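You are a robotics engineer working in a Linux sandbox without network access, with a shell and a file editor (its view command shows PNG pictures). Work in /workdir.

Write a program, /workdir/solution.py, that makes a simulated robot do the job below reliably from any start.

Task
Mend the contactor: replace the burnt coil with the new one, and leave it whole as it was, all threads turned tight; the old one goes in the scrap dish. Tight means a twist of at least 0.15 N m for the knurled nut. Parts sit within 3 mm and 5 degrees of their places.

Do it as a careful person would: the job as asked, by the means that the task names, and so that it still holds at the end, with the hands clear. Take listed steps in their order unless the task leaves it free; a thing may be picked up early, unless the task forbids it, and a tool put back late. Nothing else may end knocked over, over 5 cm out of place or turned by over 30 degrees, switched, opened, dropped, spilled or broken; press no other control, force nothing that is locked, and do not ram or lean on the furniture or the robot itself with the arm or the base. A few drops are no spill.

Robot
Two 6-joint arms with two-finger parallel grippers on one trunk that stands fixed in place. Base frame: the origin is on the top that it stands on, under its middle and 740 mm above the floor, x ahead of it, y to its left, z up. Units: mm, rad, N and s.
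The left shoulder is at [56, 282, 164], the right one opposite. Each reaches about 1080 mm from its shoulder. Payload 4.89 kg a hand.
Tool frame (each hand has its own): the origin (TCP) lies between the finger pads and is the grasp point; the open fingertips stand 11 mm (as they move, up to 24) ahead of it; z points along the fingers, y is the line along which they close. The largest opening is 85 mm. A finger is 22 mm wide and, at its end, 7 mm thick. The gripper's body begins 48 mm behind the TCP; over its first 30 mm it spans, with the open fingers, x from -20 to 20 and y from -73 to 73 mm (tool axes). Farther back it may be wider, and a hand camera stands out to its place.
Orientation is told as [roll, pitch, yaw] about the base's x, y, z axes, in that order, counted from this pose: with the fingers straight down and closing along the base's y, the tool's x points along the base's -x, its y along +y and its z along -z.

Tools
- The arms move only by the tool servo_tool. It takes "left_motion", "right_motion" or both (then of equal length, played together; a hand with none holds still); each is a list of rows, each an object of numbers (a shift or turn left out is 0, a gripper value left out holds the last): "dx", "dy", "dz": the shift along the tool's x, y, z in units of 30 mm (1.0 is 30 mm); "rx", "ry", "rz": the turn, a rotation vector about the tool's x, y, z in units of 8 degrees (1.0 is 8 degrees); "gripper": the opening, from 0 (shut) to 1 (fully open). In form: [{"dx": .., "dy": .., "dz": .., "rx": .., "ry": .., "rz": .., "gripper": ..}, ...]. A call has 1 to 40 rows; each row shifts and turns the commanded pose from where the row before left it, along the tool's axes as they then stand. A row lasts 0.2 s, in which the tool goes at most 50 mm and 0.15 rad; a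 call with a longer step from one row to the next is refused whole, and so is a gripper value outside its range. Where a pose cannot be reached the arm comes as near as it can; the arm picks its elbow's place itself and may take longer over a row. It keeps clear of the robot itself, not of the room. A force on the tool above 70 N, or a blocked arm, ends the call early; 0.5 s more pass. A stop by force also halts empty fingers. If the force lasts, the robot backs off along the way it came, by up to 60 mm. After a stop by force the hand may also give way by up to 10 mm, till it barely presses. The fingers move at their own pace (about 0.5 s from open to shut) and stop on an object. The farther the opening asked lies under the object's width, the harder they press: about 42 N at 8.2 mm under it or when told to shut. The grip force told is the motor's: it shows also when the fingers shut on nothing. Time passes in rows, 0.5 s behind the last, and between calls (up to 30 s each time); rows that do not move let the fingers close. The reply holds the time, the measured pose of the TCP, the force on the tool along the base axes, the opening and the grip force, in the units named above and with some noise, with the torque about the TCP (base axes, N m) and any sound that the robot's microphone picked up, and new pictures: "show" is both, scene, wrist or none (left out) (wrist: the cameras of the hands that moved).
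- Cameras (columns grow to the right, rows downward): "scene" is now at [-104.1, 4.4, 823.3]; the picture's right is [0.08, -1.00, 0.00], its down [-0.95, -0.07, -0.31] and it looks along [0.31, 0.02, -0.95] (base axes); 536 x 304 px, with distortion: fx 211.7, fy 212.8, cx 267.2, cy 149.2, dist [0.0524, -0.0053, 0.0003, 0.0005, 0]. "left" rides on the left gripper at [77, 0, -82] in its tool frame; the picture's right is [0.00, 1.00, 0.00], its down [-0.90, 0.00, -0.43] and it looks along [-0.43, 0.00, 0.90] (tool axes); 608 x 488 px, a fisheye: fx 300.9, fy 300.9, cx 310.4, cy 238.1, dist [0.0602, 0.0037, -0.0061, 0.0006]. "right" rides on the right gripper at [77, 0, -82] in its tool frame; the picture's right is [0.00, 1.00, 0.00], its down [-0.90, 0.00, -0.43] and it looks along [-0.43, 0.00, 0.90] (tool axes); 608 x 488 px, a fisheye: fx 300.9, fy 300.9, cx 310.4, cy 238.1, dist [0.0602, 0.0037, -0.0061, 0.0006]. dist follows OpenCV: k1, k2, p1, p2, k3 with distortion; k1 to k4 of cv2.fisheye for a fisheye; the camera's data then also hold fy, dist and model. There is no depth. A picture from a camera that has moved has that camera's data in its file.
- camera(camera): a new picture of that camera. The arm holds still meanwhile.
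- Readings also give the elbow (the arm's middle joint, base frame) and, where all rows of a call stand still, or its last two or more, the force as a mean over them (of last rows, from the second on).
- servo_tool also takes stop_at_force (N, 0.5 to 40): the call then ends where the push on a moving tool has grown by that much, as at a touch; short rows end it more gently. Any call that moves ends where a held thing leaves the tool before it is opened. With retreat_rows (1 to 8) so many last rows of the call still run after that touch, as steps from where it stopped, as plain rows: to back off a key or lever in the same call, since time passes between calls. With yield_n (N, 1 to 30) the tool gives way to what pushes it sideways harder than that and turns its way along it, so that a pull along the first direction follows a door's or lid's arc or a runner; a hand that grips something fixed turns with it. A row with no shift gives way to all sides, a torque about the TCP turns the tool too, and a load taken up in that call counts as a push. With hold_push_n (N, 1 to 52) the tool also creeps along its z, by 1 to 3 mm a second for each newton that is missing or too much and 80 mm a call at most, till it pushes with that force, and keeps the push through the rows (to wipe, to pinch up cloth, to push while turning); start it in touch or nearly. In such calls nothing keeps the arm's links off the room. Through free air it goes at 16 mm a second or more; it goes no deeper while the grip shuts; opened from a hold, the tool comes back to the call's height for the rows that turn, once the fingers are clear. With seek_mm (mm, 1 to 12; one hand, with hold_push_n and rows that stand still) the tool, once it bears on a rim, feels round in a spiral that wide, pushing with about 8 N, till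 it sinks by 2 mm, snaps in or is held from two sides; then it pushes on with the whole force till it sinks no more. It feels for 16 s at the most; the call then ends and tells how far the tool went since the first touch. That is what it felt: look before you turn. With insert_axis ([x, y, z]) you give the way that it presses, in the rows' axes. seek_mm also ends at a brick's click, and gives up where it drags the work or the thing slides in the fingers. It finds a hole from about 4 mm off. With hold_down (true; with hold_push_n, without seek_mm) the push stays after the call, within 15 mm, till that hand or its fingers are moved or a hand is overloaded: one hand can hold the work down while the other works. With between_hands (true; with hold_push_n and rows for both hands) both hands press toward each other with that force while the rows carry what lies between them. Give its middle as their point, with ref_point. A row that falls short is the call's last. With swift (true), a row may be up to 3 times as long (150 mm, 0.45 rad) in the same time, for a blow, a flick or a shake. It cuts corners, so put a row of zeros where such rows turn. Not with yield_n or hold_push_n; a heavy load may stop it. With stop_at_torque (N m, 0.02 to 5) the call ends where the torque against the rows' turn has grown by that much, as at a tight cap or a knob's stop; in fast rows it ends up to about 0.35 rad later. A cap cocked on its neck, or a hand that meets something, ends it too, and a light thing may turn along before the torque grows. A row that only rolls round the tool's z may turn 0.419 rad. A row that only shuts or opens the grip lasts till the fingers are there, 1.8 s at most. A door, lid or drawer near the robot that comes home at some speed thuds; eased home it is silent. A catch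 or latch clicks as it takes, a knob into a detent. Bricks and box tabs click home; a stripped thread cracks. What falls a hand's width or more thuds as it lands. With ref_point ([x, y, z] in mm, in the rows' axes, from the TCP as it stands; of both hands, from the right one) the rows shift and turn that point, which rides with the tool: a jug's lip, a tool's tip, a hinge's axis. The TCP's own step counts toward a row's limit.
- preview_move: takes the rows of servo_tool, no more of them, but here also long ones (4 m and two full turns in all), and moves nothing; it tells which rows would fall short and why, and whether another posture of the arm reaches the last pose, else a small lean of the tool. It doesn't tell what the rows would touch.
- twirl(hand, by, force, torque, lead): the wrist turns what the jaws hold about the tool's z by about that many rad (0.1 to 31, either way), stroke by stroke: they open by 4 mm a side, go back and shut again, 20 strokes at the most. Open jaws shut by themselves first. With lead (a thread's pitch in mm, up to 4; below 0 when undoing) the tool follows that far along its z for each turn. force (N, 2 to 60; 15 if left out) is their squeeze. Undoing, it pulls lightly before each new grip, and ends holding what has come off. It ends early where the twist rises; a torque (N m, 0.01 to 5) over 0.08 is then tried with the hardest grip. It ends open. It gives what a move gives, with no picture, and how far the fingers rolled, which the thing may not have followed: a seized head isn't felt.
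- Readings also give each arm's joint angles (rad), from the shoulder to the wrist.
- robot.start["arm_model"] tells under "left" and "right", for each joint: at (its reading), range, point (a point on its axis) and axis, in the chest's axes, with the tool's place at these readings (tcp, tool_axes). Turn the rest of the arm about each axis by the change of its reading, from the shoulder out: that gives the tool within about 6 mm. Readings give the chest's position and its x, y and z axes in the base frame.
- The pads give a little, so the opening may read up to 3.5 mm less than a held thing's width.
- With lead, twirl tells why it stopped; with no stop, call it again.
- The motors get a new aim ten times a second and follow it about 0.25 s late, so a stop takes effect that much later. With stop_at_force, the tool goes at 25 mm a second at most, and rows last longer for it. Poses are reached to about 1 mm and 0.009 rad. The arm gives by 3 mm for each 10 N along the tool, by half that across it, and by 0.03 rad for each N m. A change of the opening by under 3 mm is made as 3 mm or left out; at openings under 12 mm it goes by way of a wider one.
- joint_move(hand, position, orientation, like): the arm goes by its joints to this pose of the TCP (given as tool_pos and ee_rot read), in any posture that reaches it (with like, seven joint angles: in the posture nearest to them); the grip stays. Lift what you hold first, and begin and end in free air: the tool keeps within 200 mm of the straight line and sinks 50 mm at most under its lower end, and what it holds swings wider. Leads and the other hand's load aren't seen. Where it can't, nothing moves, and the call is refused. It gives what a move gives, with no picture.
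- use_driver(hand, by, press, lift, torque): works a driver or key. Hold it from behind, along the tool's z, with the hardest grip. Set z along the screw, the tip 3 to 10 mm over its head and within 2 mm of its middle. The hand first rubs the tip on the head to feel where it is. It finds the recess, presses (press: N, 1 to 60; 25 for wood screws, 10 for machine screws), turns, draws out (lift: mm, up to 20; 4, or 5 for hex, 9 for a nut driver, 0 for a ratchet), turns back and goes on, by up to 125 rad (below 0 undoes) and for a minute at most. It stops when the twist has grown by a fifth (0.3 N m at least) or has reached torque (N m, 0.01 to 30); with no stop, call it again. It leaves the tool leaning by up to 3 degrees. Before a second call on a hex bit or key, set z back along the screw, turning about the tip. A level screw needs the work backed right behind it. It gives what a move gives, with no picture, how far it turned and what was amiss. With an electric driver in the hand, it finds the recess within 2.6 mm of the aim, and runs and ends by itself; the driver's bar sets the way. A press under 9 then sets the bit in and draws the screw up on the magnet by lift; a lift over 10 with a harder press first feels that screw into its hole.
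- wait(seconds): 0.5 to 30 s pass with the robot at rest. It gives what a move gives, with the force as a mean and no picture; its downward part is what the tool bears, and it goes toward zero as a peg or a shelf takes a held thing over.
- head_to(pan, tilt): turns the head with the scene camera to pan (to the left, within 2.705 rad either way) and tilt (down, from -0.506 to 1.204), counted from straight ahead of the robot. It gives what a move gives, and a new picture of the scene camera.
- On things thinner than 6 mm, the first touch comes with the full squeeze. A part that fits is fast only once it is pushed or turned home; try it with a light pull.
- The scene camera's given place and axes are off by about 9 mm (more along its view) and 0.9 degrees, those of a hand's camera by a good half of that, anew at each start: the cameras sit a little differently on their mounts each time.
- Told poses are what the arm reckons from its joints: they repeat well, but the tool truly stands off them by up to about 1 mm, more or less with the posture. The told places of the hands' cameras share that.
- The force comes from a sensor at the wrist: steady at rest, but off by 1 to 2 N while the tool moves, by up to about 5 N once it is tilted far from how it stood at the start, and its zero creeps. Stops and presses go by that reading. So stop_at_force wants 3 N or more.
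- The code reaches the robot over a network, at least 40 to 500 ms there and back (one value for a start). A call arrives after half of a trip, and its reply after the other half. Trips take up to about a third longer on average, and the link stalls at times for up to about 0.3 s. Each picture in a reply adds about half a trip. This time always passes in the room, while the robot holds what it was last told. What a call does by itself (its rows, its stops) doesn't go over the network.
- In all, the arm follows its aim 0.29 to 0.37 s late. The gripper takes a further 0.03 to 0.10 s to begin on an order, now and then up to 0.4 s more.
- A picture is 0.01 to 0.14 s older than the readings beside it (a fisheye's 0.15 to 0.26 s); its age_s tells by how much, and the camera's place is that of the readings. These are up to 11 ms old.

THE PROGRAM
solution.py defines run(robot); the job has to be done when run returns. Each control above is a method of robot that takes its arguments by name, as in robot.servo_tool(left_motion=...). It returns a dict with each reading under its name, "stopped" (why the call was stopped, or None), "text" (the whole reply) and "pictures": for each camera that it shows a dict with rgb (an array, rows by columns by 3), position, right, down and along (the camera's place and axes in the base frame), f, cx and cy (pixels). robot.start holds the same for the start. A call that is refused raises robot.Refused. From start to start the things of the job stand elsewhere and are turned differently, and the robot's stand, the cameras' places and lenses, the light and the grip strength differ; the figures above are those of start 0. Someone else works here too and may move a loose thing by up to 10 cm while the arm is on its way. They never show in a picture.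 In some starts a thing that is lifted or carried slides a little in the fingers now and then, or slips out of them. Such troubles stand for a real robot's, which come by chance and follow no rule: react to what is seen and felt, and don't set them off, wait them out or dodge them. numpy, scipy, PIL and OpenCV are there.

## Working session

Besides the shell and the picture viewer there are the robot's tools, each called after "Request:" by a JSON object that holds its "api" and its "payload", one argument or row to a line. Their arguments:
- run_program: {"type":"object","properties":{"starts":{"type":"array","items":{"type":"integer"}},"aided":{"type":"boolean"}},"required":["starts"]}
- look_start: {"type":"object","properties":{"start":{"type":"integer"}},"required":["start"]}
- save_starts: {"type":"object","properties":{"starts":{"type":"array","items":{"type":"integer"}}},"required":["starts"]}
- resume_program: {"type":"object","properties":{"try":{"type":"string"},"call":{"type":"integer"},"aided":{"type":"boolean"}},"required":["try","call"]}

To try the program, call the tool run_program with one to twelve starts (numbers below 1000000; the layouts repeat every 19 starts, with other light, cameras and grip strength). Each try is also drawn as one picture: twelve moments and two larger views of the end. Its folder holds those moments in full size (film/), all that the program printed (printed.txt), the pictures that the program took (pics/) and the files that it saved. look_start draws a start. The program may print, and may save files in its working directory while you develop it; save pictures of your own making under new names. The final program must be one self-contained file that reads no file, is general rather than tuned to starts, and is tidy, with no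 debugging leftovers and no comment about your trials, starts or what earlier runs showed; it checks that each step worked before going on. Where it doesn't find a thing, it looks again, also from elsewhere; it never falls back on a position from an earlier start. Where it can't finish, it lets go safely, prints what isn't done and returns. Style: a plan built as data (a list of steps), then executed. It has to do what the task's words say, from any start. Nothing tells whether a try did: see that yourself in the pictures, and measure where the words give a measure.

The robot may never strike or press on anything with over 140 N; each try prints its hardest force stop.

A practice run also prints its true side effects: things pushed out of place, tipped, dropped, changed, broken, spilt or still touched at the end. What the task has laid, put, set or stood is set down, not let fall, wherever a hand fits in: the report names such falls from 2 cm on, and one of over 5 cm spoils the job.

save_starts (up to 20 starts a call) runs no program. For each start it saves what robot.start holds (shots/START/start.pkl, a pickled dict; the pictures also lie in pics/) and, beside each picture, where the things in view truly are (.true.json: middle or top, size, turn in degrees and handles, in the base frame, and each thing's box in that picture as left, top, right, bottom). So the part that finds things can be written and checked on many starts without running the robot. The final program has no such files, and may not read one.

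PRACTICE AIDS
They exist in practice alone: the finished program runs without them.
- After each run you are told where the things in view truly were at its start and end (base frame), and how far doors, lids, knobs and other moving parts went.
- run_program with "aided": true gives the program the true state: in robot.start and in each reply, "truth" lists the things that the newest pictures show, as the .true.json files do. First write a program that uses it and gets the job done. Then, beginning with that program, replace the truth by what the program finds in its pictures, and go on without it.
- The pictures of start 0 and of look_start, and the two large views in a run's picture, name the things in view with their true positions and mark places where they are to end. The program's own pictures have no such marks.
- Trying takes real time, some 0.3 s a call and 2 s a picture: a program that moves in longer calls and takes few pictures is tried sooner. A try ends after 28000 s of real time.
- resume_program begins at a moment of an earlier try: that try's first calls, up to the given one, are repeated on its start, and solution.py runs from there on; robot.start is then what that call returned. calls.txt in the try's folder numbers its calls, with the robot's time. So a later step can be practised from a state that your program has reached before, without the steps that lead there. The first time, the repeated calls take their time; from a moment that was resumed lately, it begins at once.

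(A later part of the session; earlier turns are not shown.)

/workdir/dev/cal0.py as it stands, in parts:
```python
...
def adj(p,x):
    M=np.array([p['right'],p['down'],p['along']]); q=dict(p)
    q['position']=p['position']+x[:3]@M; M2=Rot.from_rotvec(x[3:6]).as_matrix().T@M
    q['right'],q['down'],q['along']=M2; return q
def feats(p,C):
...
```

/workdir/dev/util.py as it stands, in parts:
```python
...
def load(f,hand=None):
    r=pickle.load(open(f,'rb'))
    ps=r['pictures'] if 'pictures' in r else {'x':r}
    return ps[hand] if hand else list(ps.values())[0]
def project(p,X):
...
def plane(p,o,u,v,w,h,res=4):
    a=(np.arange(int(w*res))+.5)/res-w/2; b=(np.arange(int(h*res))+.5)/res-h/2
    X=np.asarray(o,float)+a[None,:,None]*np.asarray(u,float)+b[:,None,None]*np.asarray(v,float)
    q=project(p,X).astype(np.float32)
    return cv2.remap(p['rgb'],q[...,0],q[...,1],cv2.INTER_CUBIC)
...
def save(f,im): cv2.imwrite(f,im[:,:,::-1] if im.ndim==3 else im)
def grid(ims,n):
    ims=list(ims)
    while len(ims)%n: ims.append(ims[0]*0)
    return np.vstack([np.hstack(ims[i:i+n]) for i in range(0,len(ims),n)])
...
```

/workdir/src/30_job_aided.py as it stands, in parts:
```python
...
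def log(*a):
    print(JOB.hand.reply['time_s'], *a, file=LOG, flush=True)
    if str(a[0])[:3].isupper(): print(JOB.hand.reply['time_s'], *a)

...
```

View /workdir/tmp/a.png

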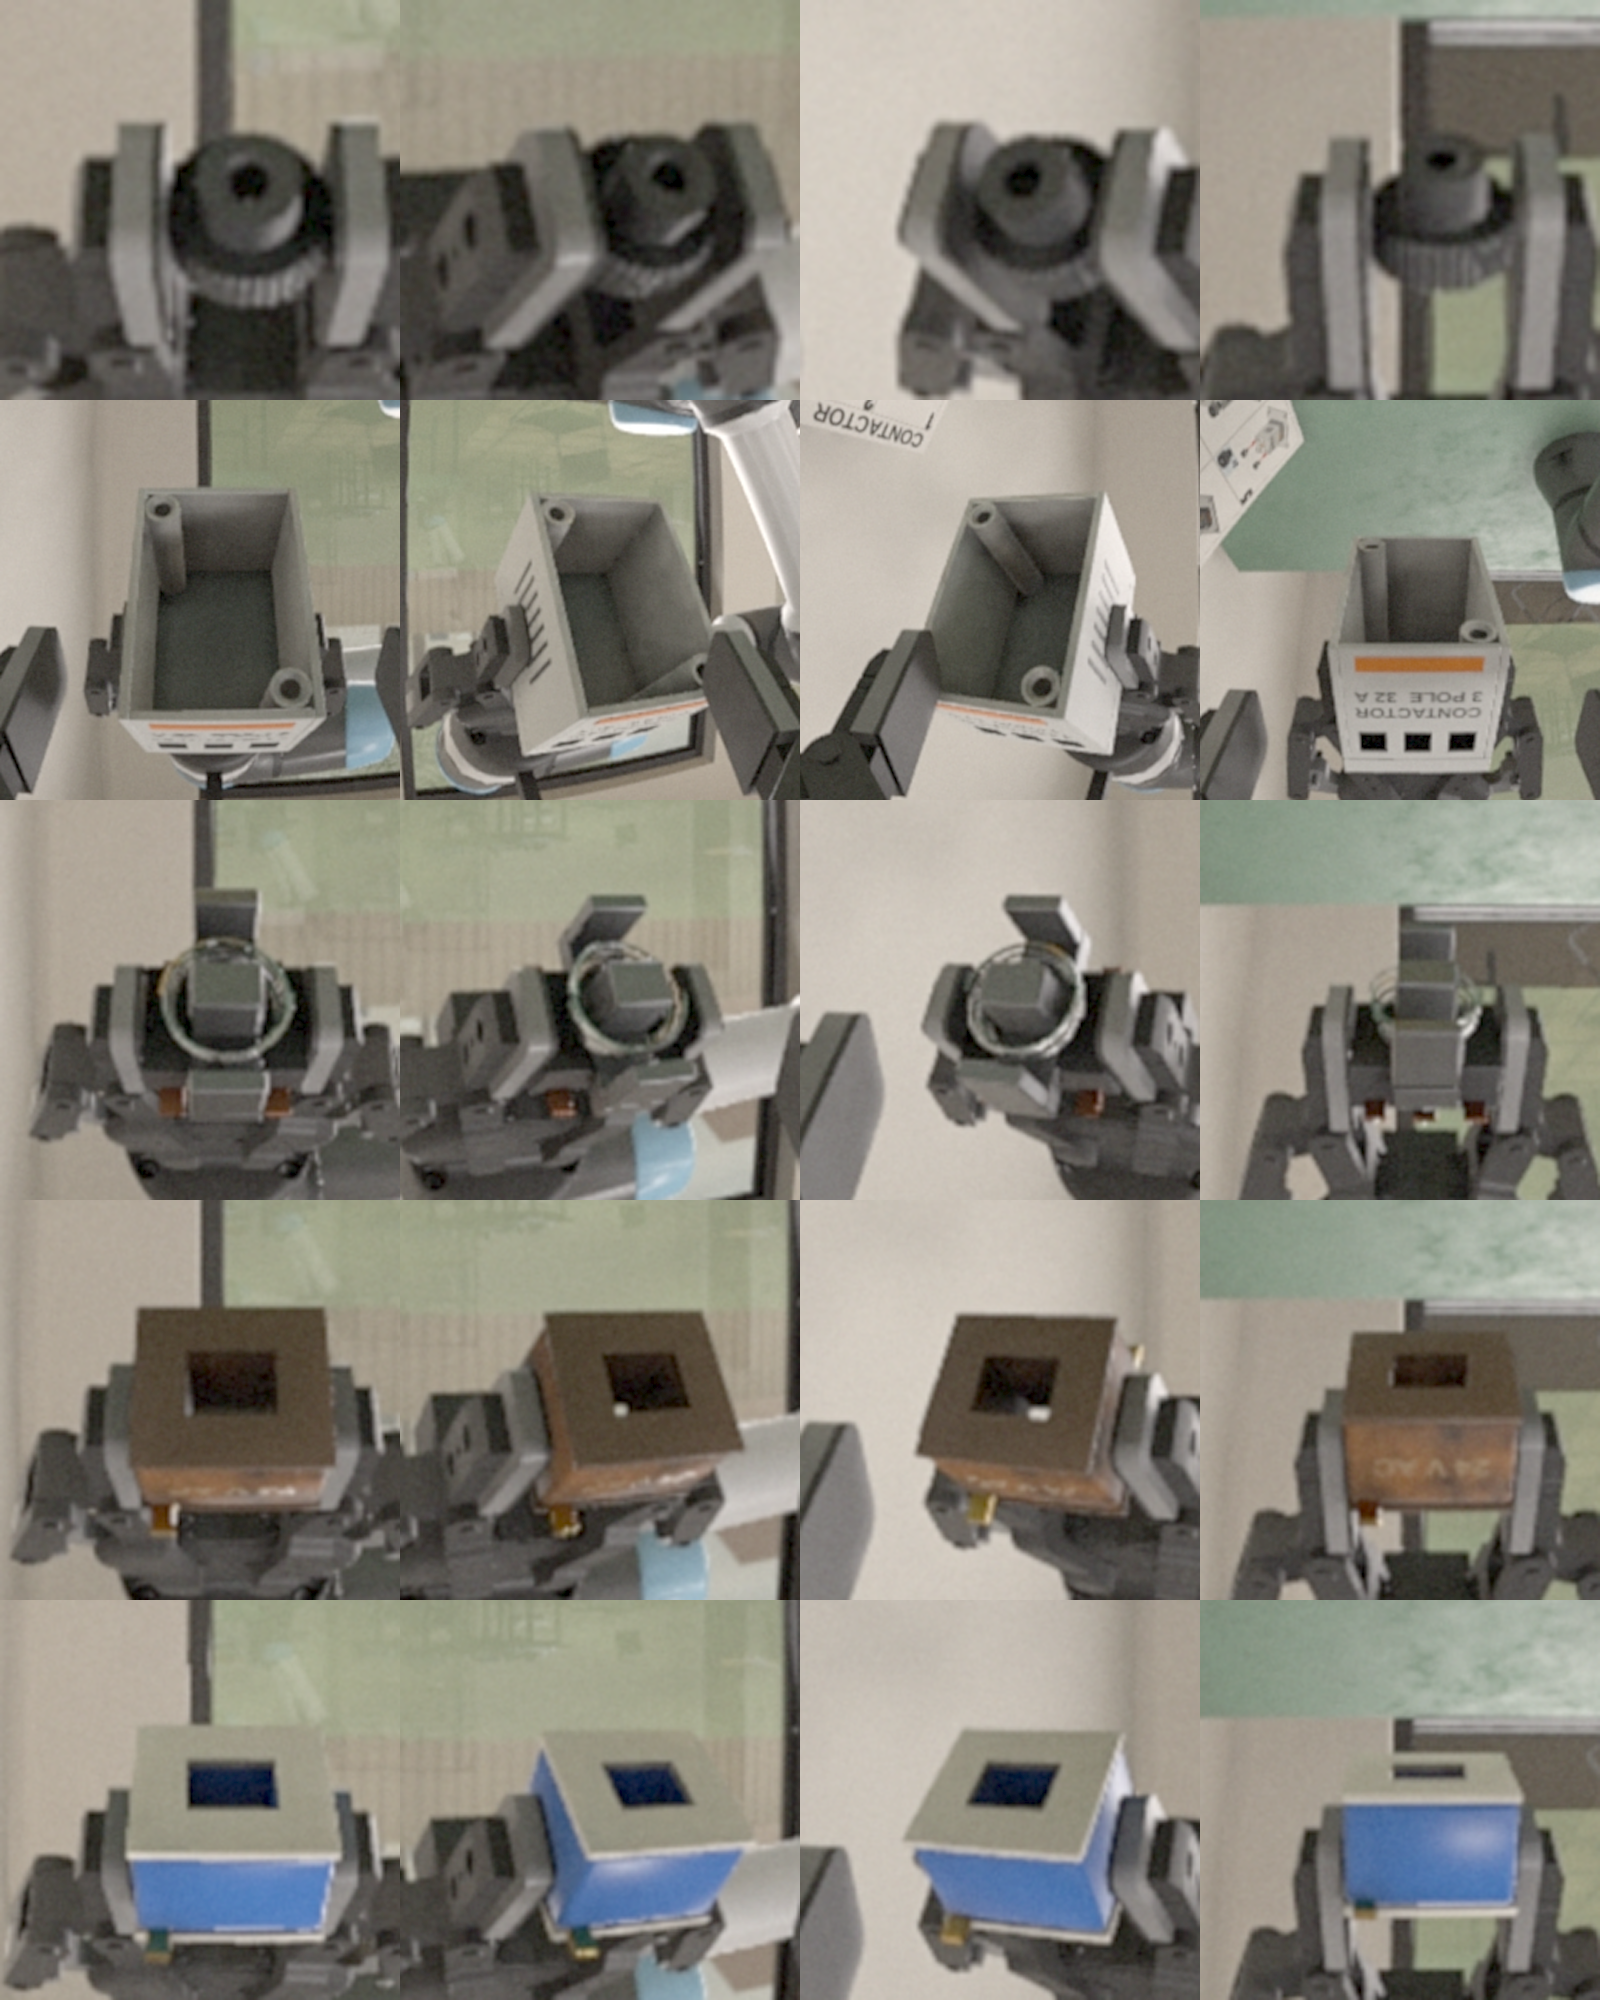

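```bash
cd /workdir; cat > dev/meas.py <<'E'
import sys,glob; sys.path.insert(0,'dev')
from util import *
from cal0 import adj,feats
from scipy.optimize import least_squares
def calib(run):
    ps=[load(f) for f in sorted(glob.glob(run+'/v*_cal*.pkl'))]
    r=pickle.load(open(sorted(glob.glob(run+'/v*_cal*.pkl'))[0],'rb'))
    C=np.array([t['centre'][:2] for t in r['truth'] if t['name']=='contactor cover'][0]); x=np.r_[np.zeros(6),C,0,16,16]
    for it in range(3):
        F=[feats(adj(p,x),C) for p in ps]
        def f(x):
            o=[]
            for p,fs in zip(ps,F):
                for (i,j),uv in fs:
                    a,b=i*x[9],j*x[10]
                    o+=list(project(adj(p,x),[x[6]+a-b*x[8],x[7]+b+a*x[8],86])-uv)
            return np.array(o)
        s=least_squares(f,x,loss='soft_l1',f_scale=.5,x_scale='jac'); x=s.x
    return x,s.fun.std(),C
def pv(run,tag,x,o,u,v,w,step=5,k=0,g=.6):
    f=sorted(glob.glob(run+f'/v*_{tag}.pkl'))[k]
    im=plane(adj(load(f),x),o,u,v,w,w,600/w).copy(); im=(255*(im/255.)**g).astype(np.uint8); ov=im.copy()
    for k in range(-(w//2//step)*step,w//2+1,step):
        t=int((k+w/2)*600/w); c=(255,0,0) if k==0 else (255,255,0) if k%(2*step)==0 else (0,255,255)
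        cv2.line(ov,(t,0),(t,599),c,1); cv2.line(ov,(0,t),(599,t),c,1)
    return cv2.addWeighted(im,.65,ov,.35,0)
if __name__=='__main__':
    for s in (0,7,8,9,11,13,14,18):
        x,e,C=calib(f'runs/014_start{s}'); print(s,np.round(x[:3],2),np.round(x[3:6],4),np.round(x[6:8]-C,2),np.round(x[8:],3),round(e,2))
    run='runs/014_start14'; x,e,C=calib(run); C=x[6:8]
    T=lambda tag,z,w,st=5,k=0,c=C,g=.6:pv(run,tag,x,[*c,z],[0,-1,0],[-1,0,0],w,st,k,g)
    save('tmp/a.png',grid([T('cal3',86,100),T('cal3',4,140,10),T('over_new_coil',24,100),T('over_new_coil',4,140,10),T('seated_new_coil',44,60),T('seated_armature',74,60)],3))
E
python dev/meas.py
```

```text
0 [ 2.09  0.71 -3.77] [ 0.0028 -0.008   0.0052] [-0.23 -0.2 ] [1.0000e-03 1.5544e+01 1.6039e+01] 0.22
7 [ 0.45 -1.06  1.4 ] [-0.014   0.0046 -0.0043] [-1.01 -0.4 ] [2.0000e-03 1.5523e+01 1.5979e+01] 0.22
8 [2.14 4.19 5.48] [ 0.0054 -0.0015 -0.0077] [-0.68  0.3 ] [2.0000e-03 1.5452e+01 1.5939e+01] 0.2
9 [  4.96  -1.12 -14.21] [ 0.008  -0.0087 -0.0079] [-0.15 -0.16] [1.0000e-03 1.5490e+01 1.6009e+01] 0.15
11 [-2.23 -4.07 -4.82] [0.0043 0.0011 0.0129] [ 0.71 -1.17] [-4.0000e-03  1.5592e+01  1.6067e+01] 0.2
13 [ 0.81 -1.15 -4.27] [0.0033 0.0067 0.0044] [ 0.2  -0.31] [-3.0000e-03  1.5602e+01  1.5973e+01] 0.22
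14 [ 0.87  3.58 -2.81] [-0.0017  0.0047 -0.0059] [ 0.26 -0.66] [ 0.    15.445 15.957] 0.23
18 [-7.23 -0.38  6.06] [ 0.0051 -0.0017 -0.0026] [1.39 0.38] [2.0000e-03 1.5523e+01 1.5969e+01] 0.18
```

View /workdir/tmp/a.png

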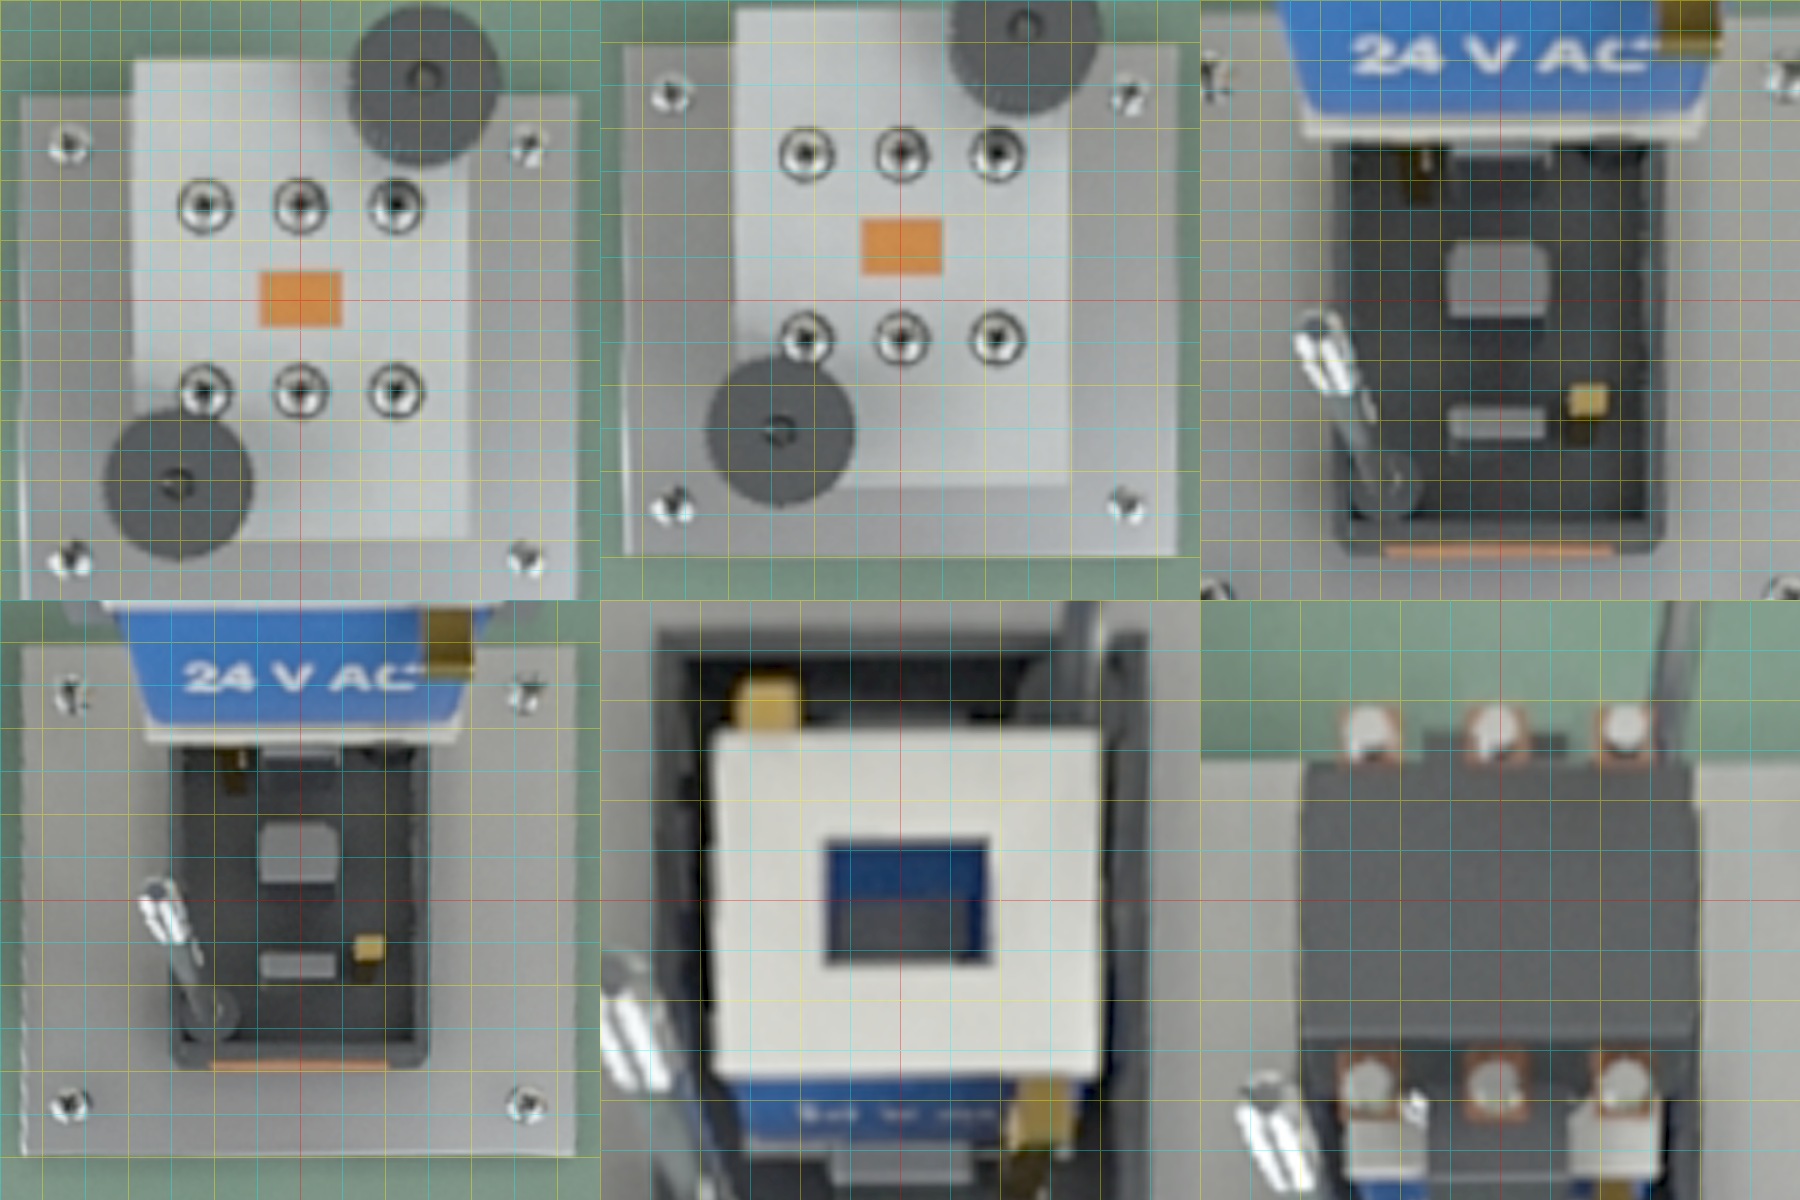

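```bash
cd /workdir; cat > dev/m2.py <<'E'
from meas import *
def tr(run,tag,name,k=0):
    r=pickle.load(open(sorted(glob.glob(run+f'/v*_{tag}.pkl'))[k],'rb')); return np.array([t['centre'] for t in r['truth'] if t['name']==name][0]),r['state']['left_tool_pos']
run='runs/014_start14'; x,e,C=calib(run); C=np.r_[x[6:8],0]
A,_=tr(run,'parked_armature','armature'); A[2]=0
for tag in ['find_burnt_coil','dish','find_new_coil','lifted_new_coil','over_new_coil','entry_new_coil','find_armature','lifted_armature']:
    try: print(tag,tr(run,tag,'armature'))
    except Exception as e: print(tag,'-')
K,_=tr(run,'parked_cover','contactor cover'); K[2]=0
H,_=tr(run,'entry_new_coil','new coil'); H[2]-=14
run2='runs/015_start14'
ims=[pv(run,'find_armature',x,A+[-24.5,0,20],[0,-1,0],[0,0,-1],60,k=1,g=.5),
pv(run,'find_armature',x,A+[-14,0,20],[0,-1,0],[0,0,-1],60,k=1,g=.5),
pv(run,'find_cover',x,K+[-40,0,30],[0,-1,0],[0,0,-1],80,k=1),
pv(run,'cal2',x,C+[0,-28,50],[1,0,0],[0,0,-1],100),
pv(run,'entry_new_coil',x,H+[-17,0,15],[0,-1,0],[0,0,-1],60),
pv(run,'cal5',x,C+[40,0,50],[0,1,0],[0,0,-1],100)]
save('tmp/a.png',grid(ims,3))
E
python dev/m2.py
```

```text
find_burnt_coil (array([191., -80.,  18.]), [310.0, 139.9, 82.3])
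dish (array([191., -80.,  18.]), [309.7, 139.9, 141.6])
find_new_coil (array([191., -80.,  18.]), [140.9, 13.4, 65.8])
lifted_new_coil -
over_new_coil (array([191., -80.,  18.]), [311.0, 139.7, 144.9])
entry_new_coil (array([191., -80.,  18.]), [309.8, 139.3, 79.5])
find_armature (array([310., 140.,  56.]), [309.5, 140.1, 111.6])
lifted_armature (array([310., 140., 126.]), [310.4, 140.1, 141.9])
```

View /workdir/tmp/a.png

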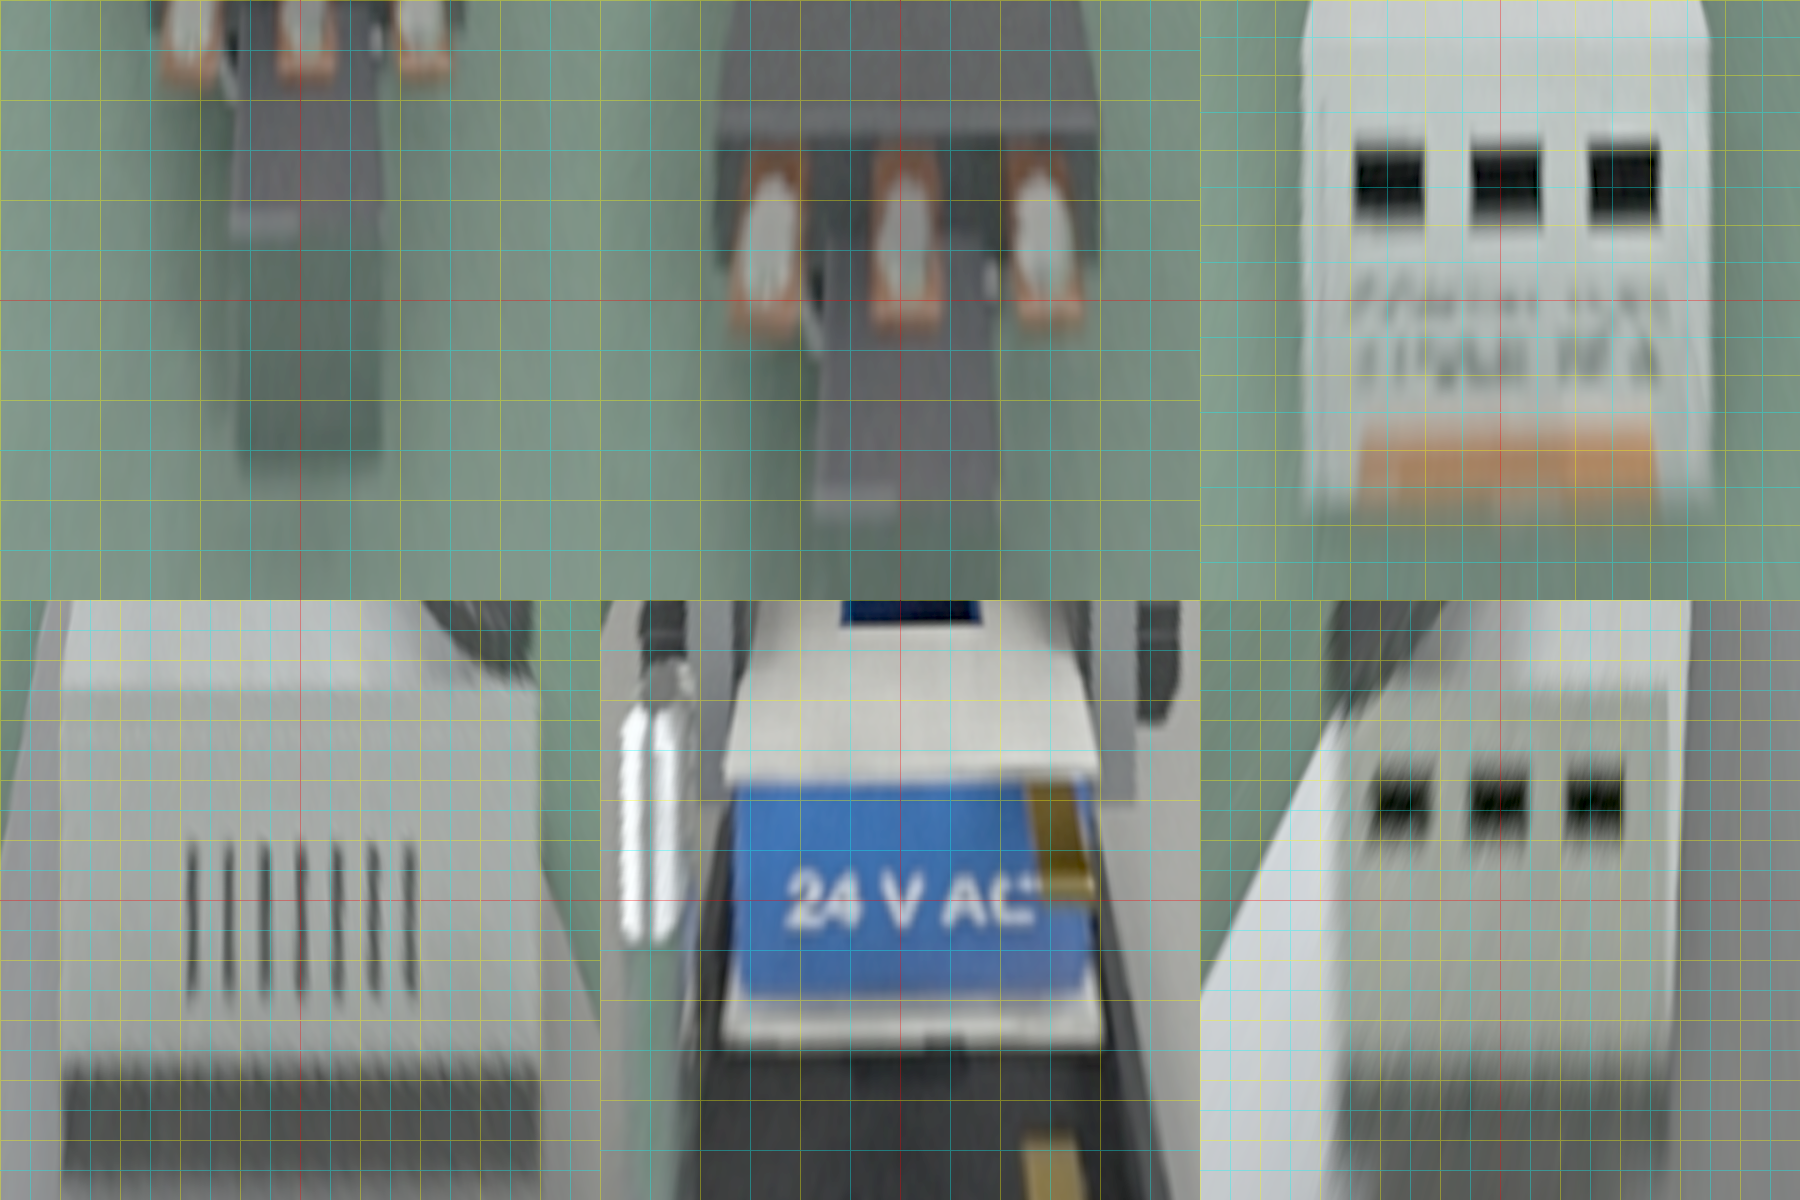

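```bash
cd /workdir; python - <<'E'
import pickle,numpy as np
r=pickle.load(open('runs/014_start6/v003_cal0.pkl','rb')); p=r['pictures']['left']; print({k:v for k,v in p.items() if k!='rgb'}); print(r['text']); print(r['state']['left_tool_pos'],r['state']['left_ee_rot'], r['state']['left_mean force'])
s=pickle.load(open('shots/6/start.pkl','rb')); p=s['pictures']['left']; print({k:v for k,v in p.items() if k!='rgb'},s['left_tool_pos'],s['left_ee_rot'])
import sys,glob; sys.path.insert(0,'dev')
from util import *
for run in sorted(glob.glob('runs/01[34]_start*')):
    o=[]
    for f in sorted(glob.glob(run+'/v*.pkl'))[::4]:
        L=np.log(load(f)['rgb'][::4,::4].reshape(-1,3)+8.); g=L[:,1]-(L[:,0]+L[:,2])/2; m=g>0.1
        o.append(np.r_[np.median(L[m,0]-L[m,1]),np.median(L[m,2]-L[m,1]),np.median(L[m].mean(1)),m.mean()])
    print(run,np.round(np.mean(o,0),2),np.round(np.std(o,0),3))
E
```

```text
{'position': array([182.1,  55.2, 230.7]), 'right': array([5.0e-04, 1.0e+00, 3.2e-03]), 'down': array([ 0.9031, -0.0019,  0.4295]), 'along': array([ 0.4295,  0.0027, -0.9031]), 'f': 300.9, 'cx': 310.4, 'cy': 238.1, 'fy': 300.9, 'dist': array([ 0.0602,  0.0037, -0.0061,  0.0006]), 'model': 'fisheye', 'age_s': 0.195}
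taken
[259.9, 55.6, 150.1] [0.002, 0.001, 0.0] [0.35, -0.44, -0.11]
{'position': array([484.8, 389.9, 403.9]), 'right': array([1.3e-03, 1.0e+00, 8.0e-04]), 'down': array([ 0.9023, -0.0015,  0.431 ]), 'along': array([ 4.310e-01,  2.000e-04, -9.023e-01]), 'f': 300.9, 'cx': 310.4, 'cy': 238.1, 'fy': 300.9, 'dist': array([ 0.0602,  0.0037, -0.0061,  0.0006]), 'model': 'fisheye', 'age_s': 0.189} [562.7, 389.4, 323.3] [0.0, 0.0, 0.0]
runs/013_start0 [-0.25 -0.14  4.3   0.56] [0.011 0.006 0.058 0.062]
runs/013_start1 [-0.22 -0.13  4.65  0.59] [0.011 0.011 0.026 0.07 ]
runs/013_start2 [-0.23 -0.16  4.64  0.52] [0.011 0.011 0.111 0.061]
runs/013_start3 [-0.19 -0.16  4.6   0.58] [0.007 0.006 0.064 0.039]
runs/013_start4 [-0.21 -0.16  4.47  0.63] [0.006 0.006 0.072 0.046]
runs/013_start5 [-0.24 -0.16  4.8   0.63] [0.004 0.002 0.057 0.043]
runs/014_start0 [-0.24 -0.14  4.29  0.55] [0.01  0.005 0.1   0.071]
runs/014_start10 [-0.2  -0.14  4.67  0.61] [0.006 0.004 0.026 0.075]
runs/014_start11 [-0.18 -0.13  4.76  0.61] [0.008 0.009 0.106 0.061]
runs/014_start13 [-0.15 -0.24  4.78  0.62] [0.01  0.013 0.103 0.046]
runs/014_start14 [-0.26 -0.15  4.56  0.62] [0.005 0.003 0.06  0.072]
runs/014_start15 [-0.24 -0.09  4.61  0.51] [0.008 0.011 0.085 0.051]
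runs/014_start18 [-0.2  -0.16  4.84  0.6 ] [0.006 0.011 0.119 0.05 ]
runs/014_start2 [-0.23 -0.16  4.68  0.49] [0.01  0.009 0.081 0.069]
runs/014_start6 [-0.17 -0.16  4.65  0.56] [0.009 0.018 0.116 0.053]
runs/014_start7 [-0.17 -0.18  4.82  0.58] [0.006 0.005 0.061 0.059]
runs/014_start8 [-0.24 -0.13  4.64  0.59] [0.007 0.005 0.041 0.066]
runs/014_start9 [-0.17 -0.16  4.48  0.6 ] [0.006 0.003 0.054 0.066]
```

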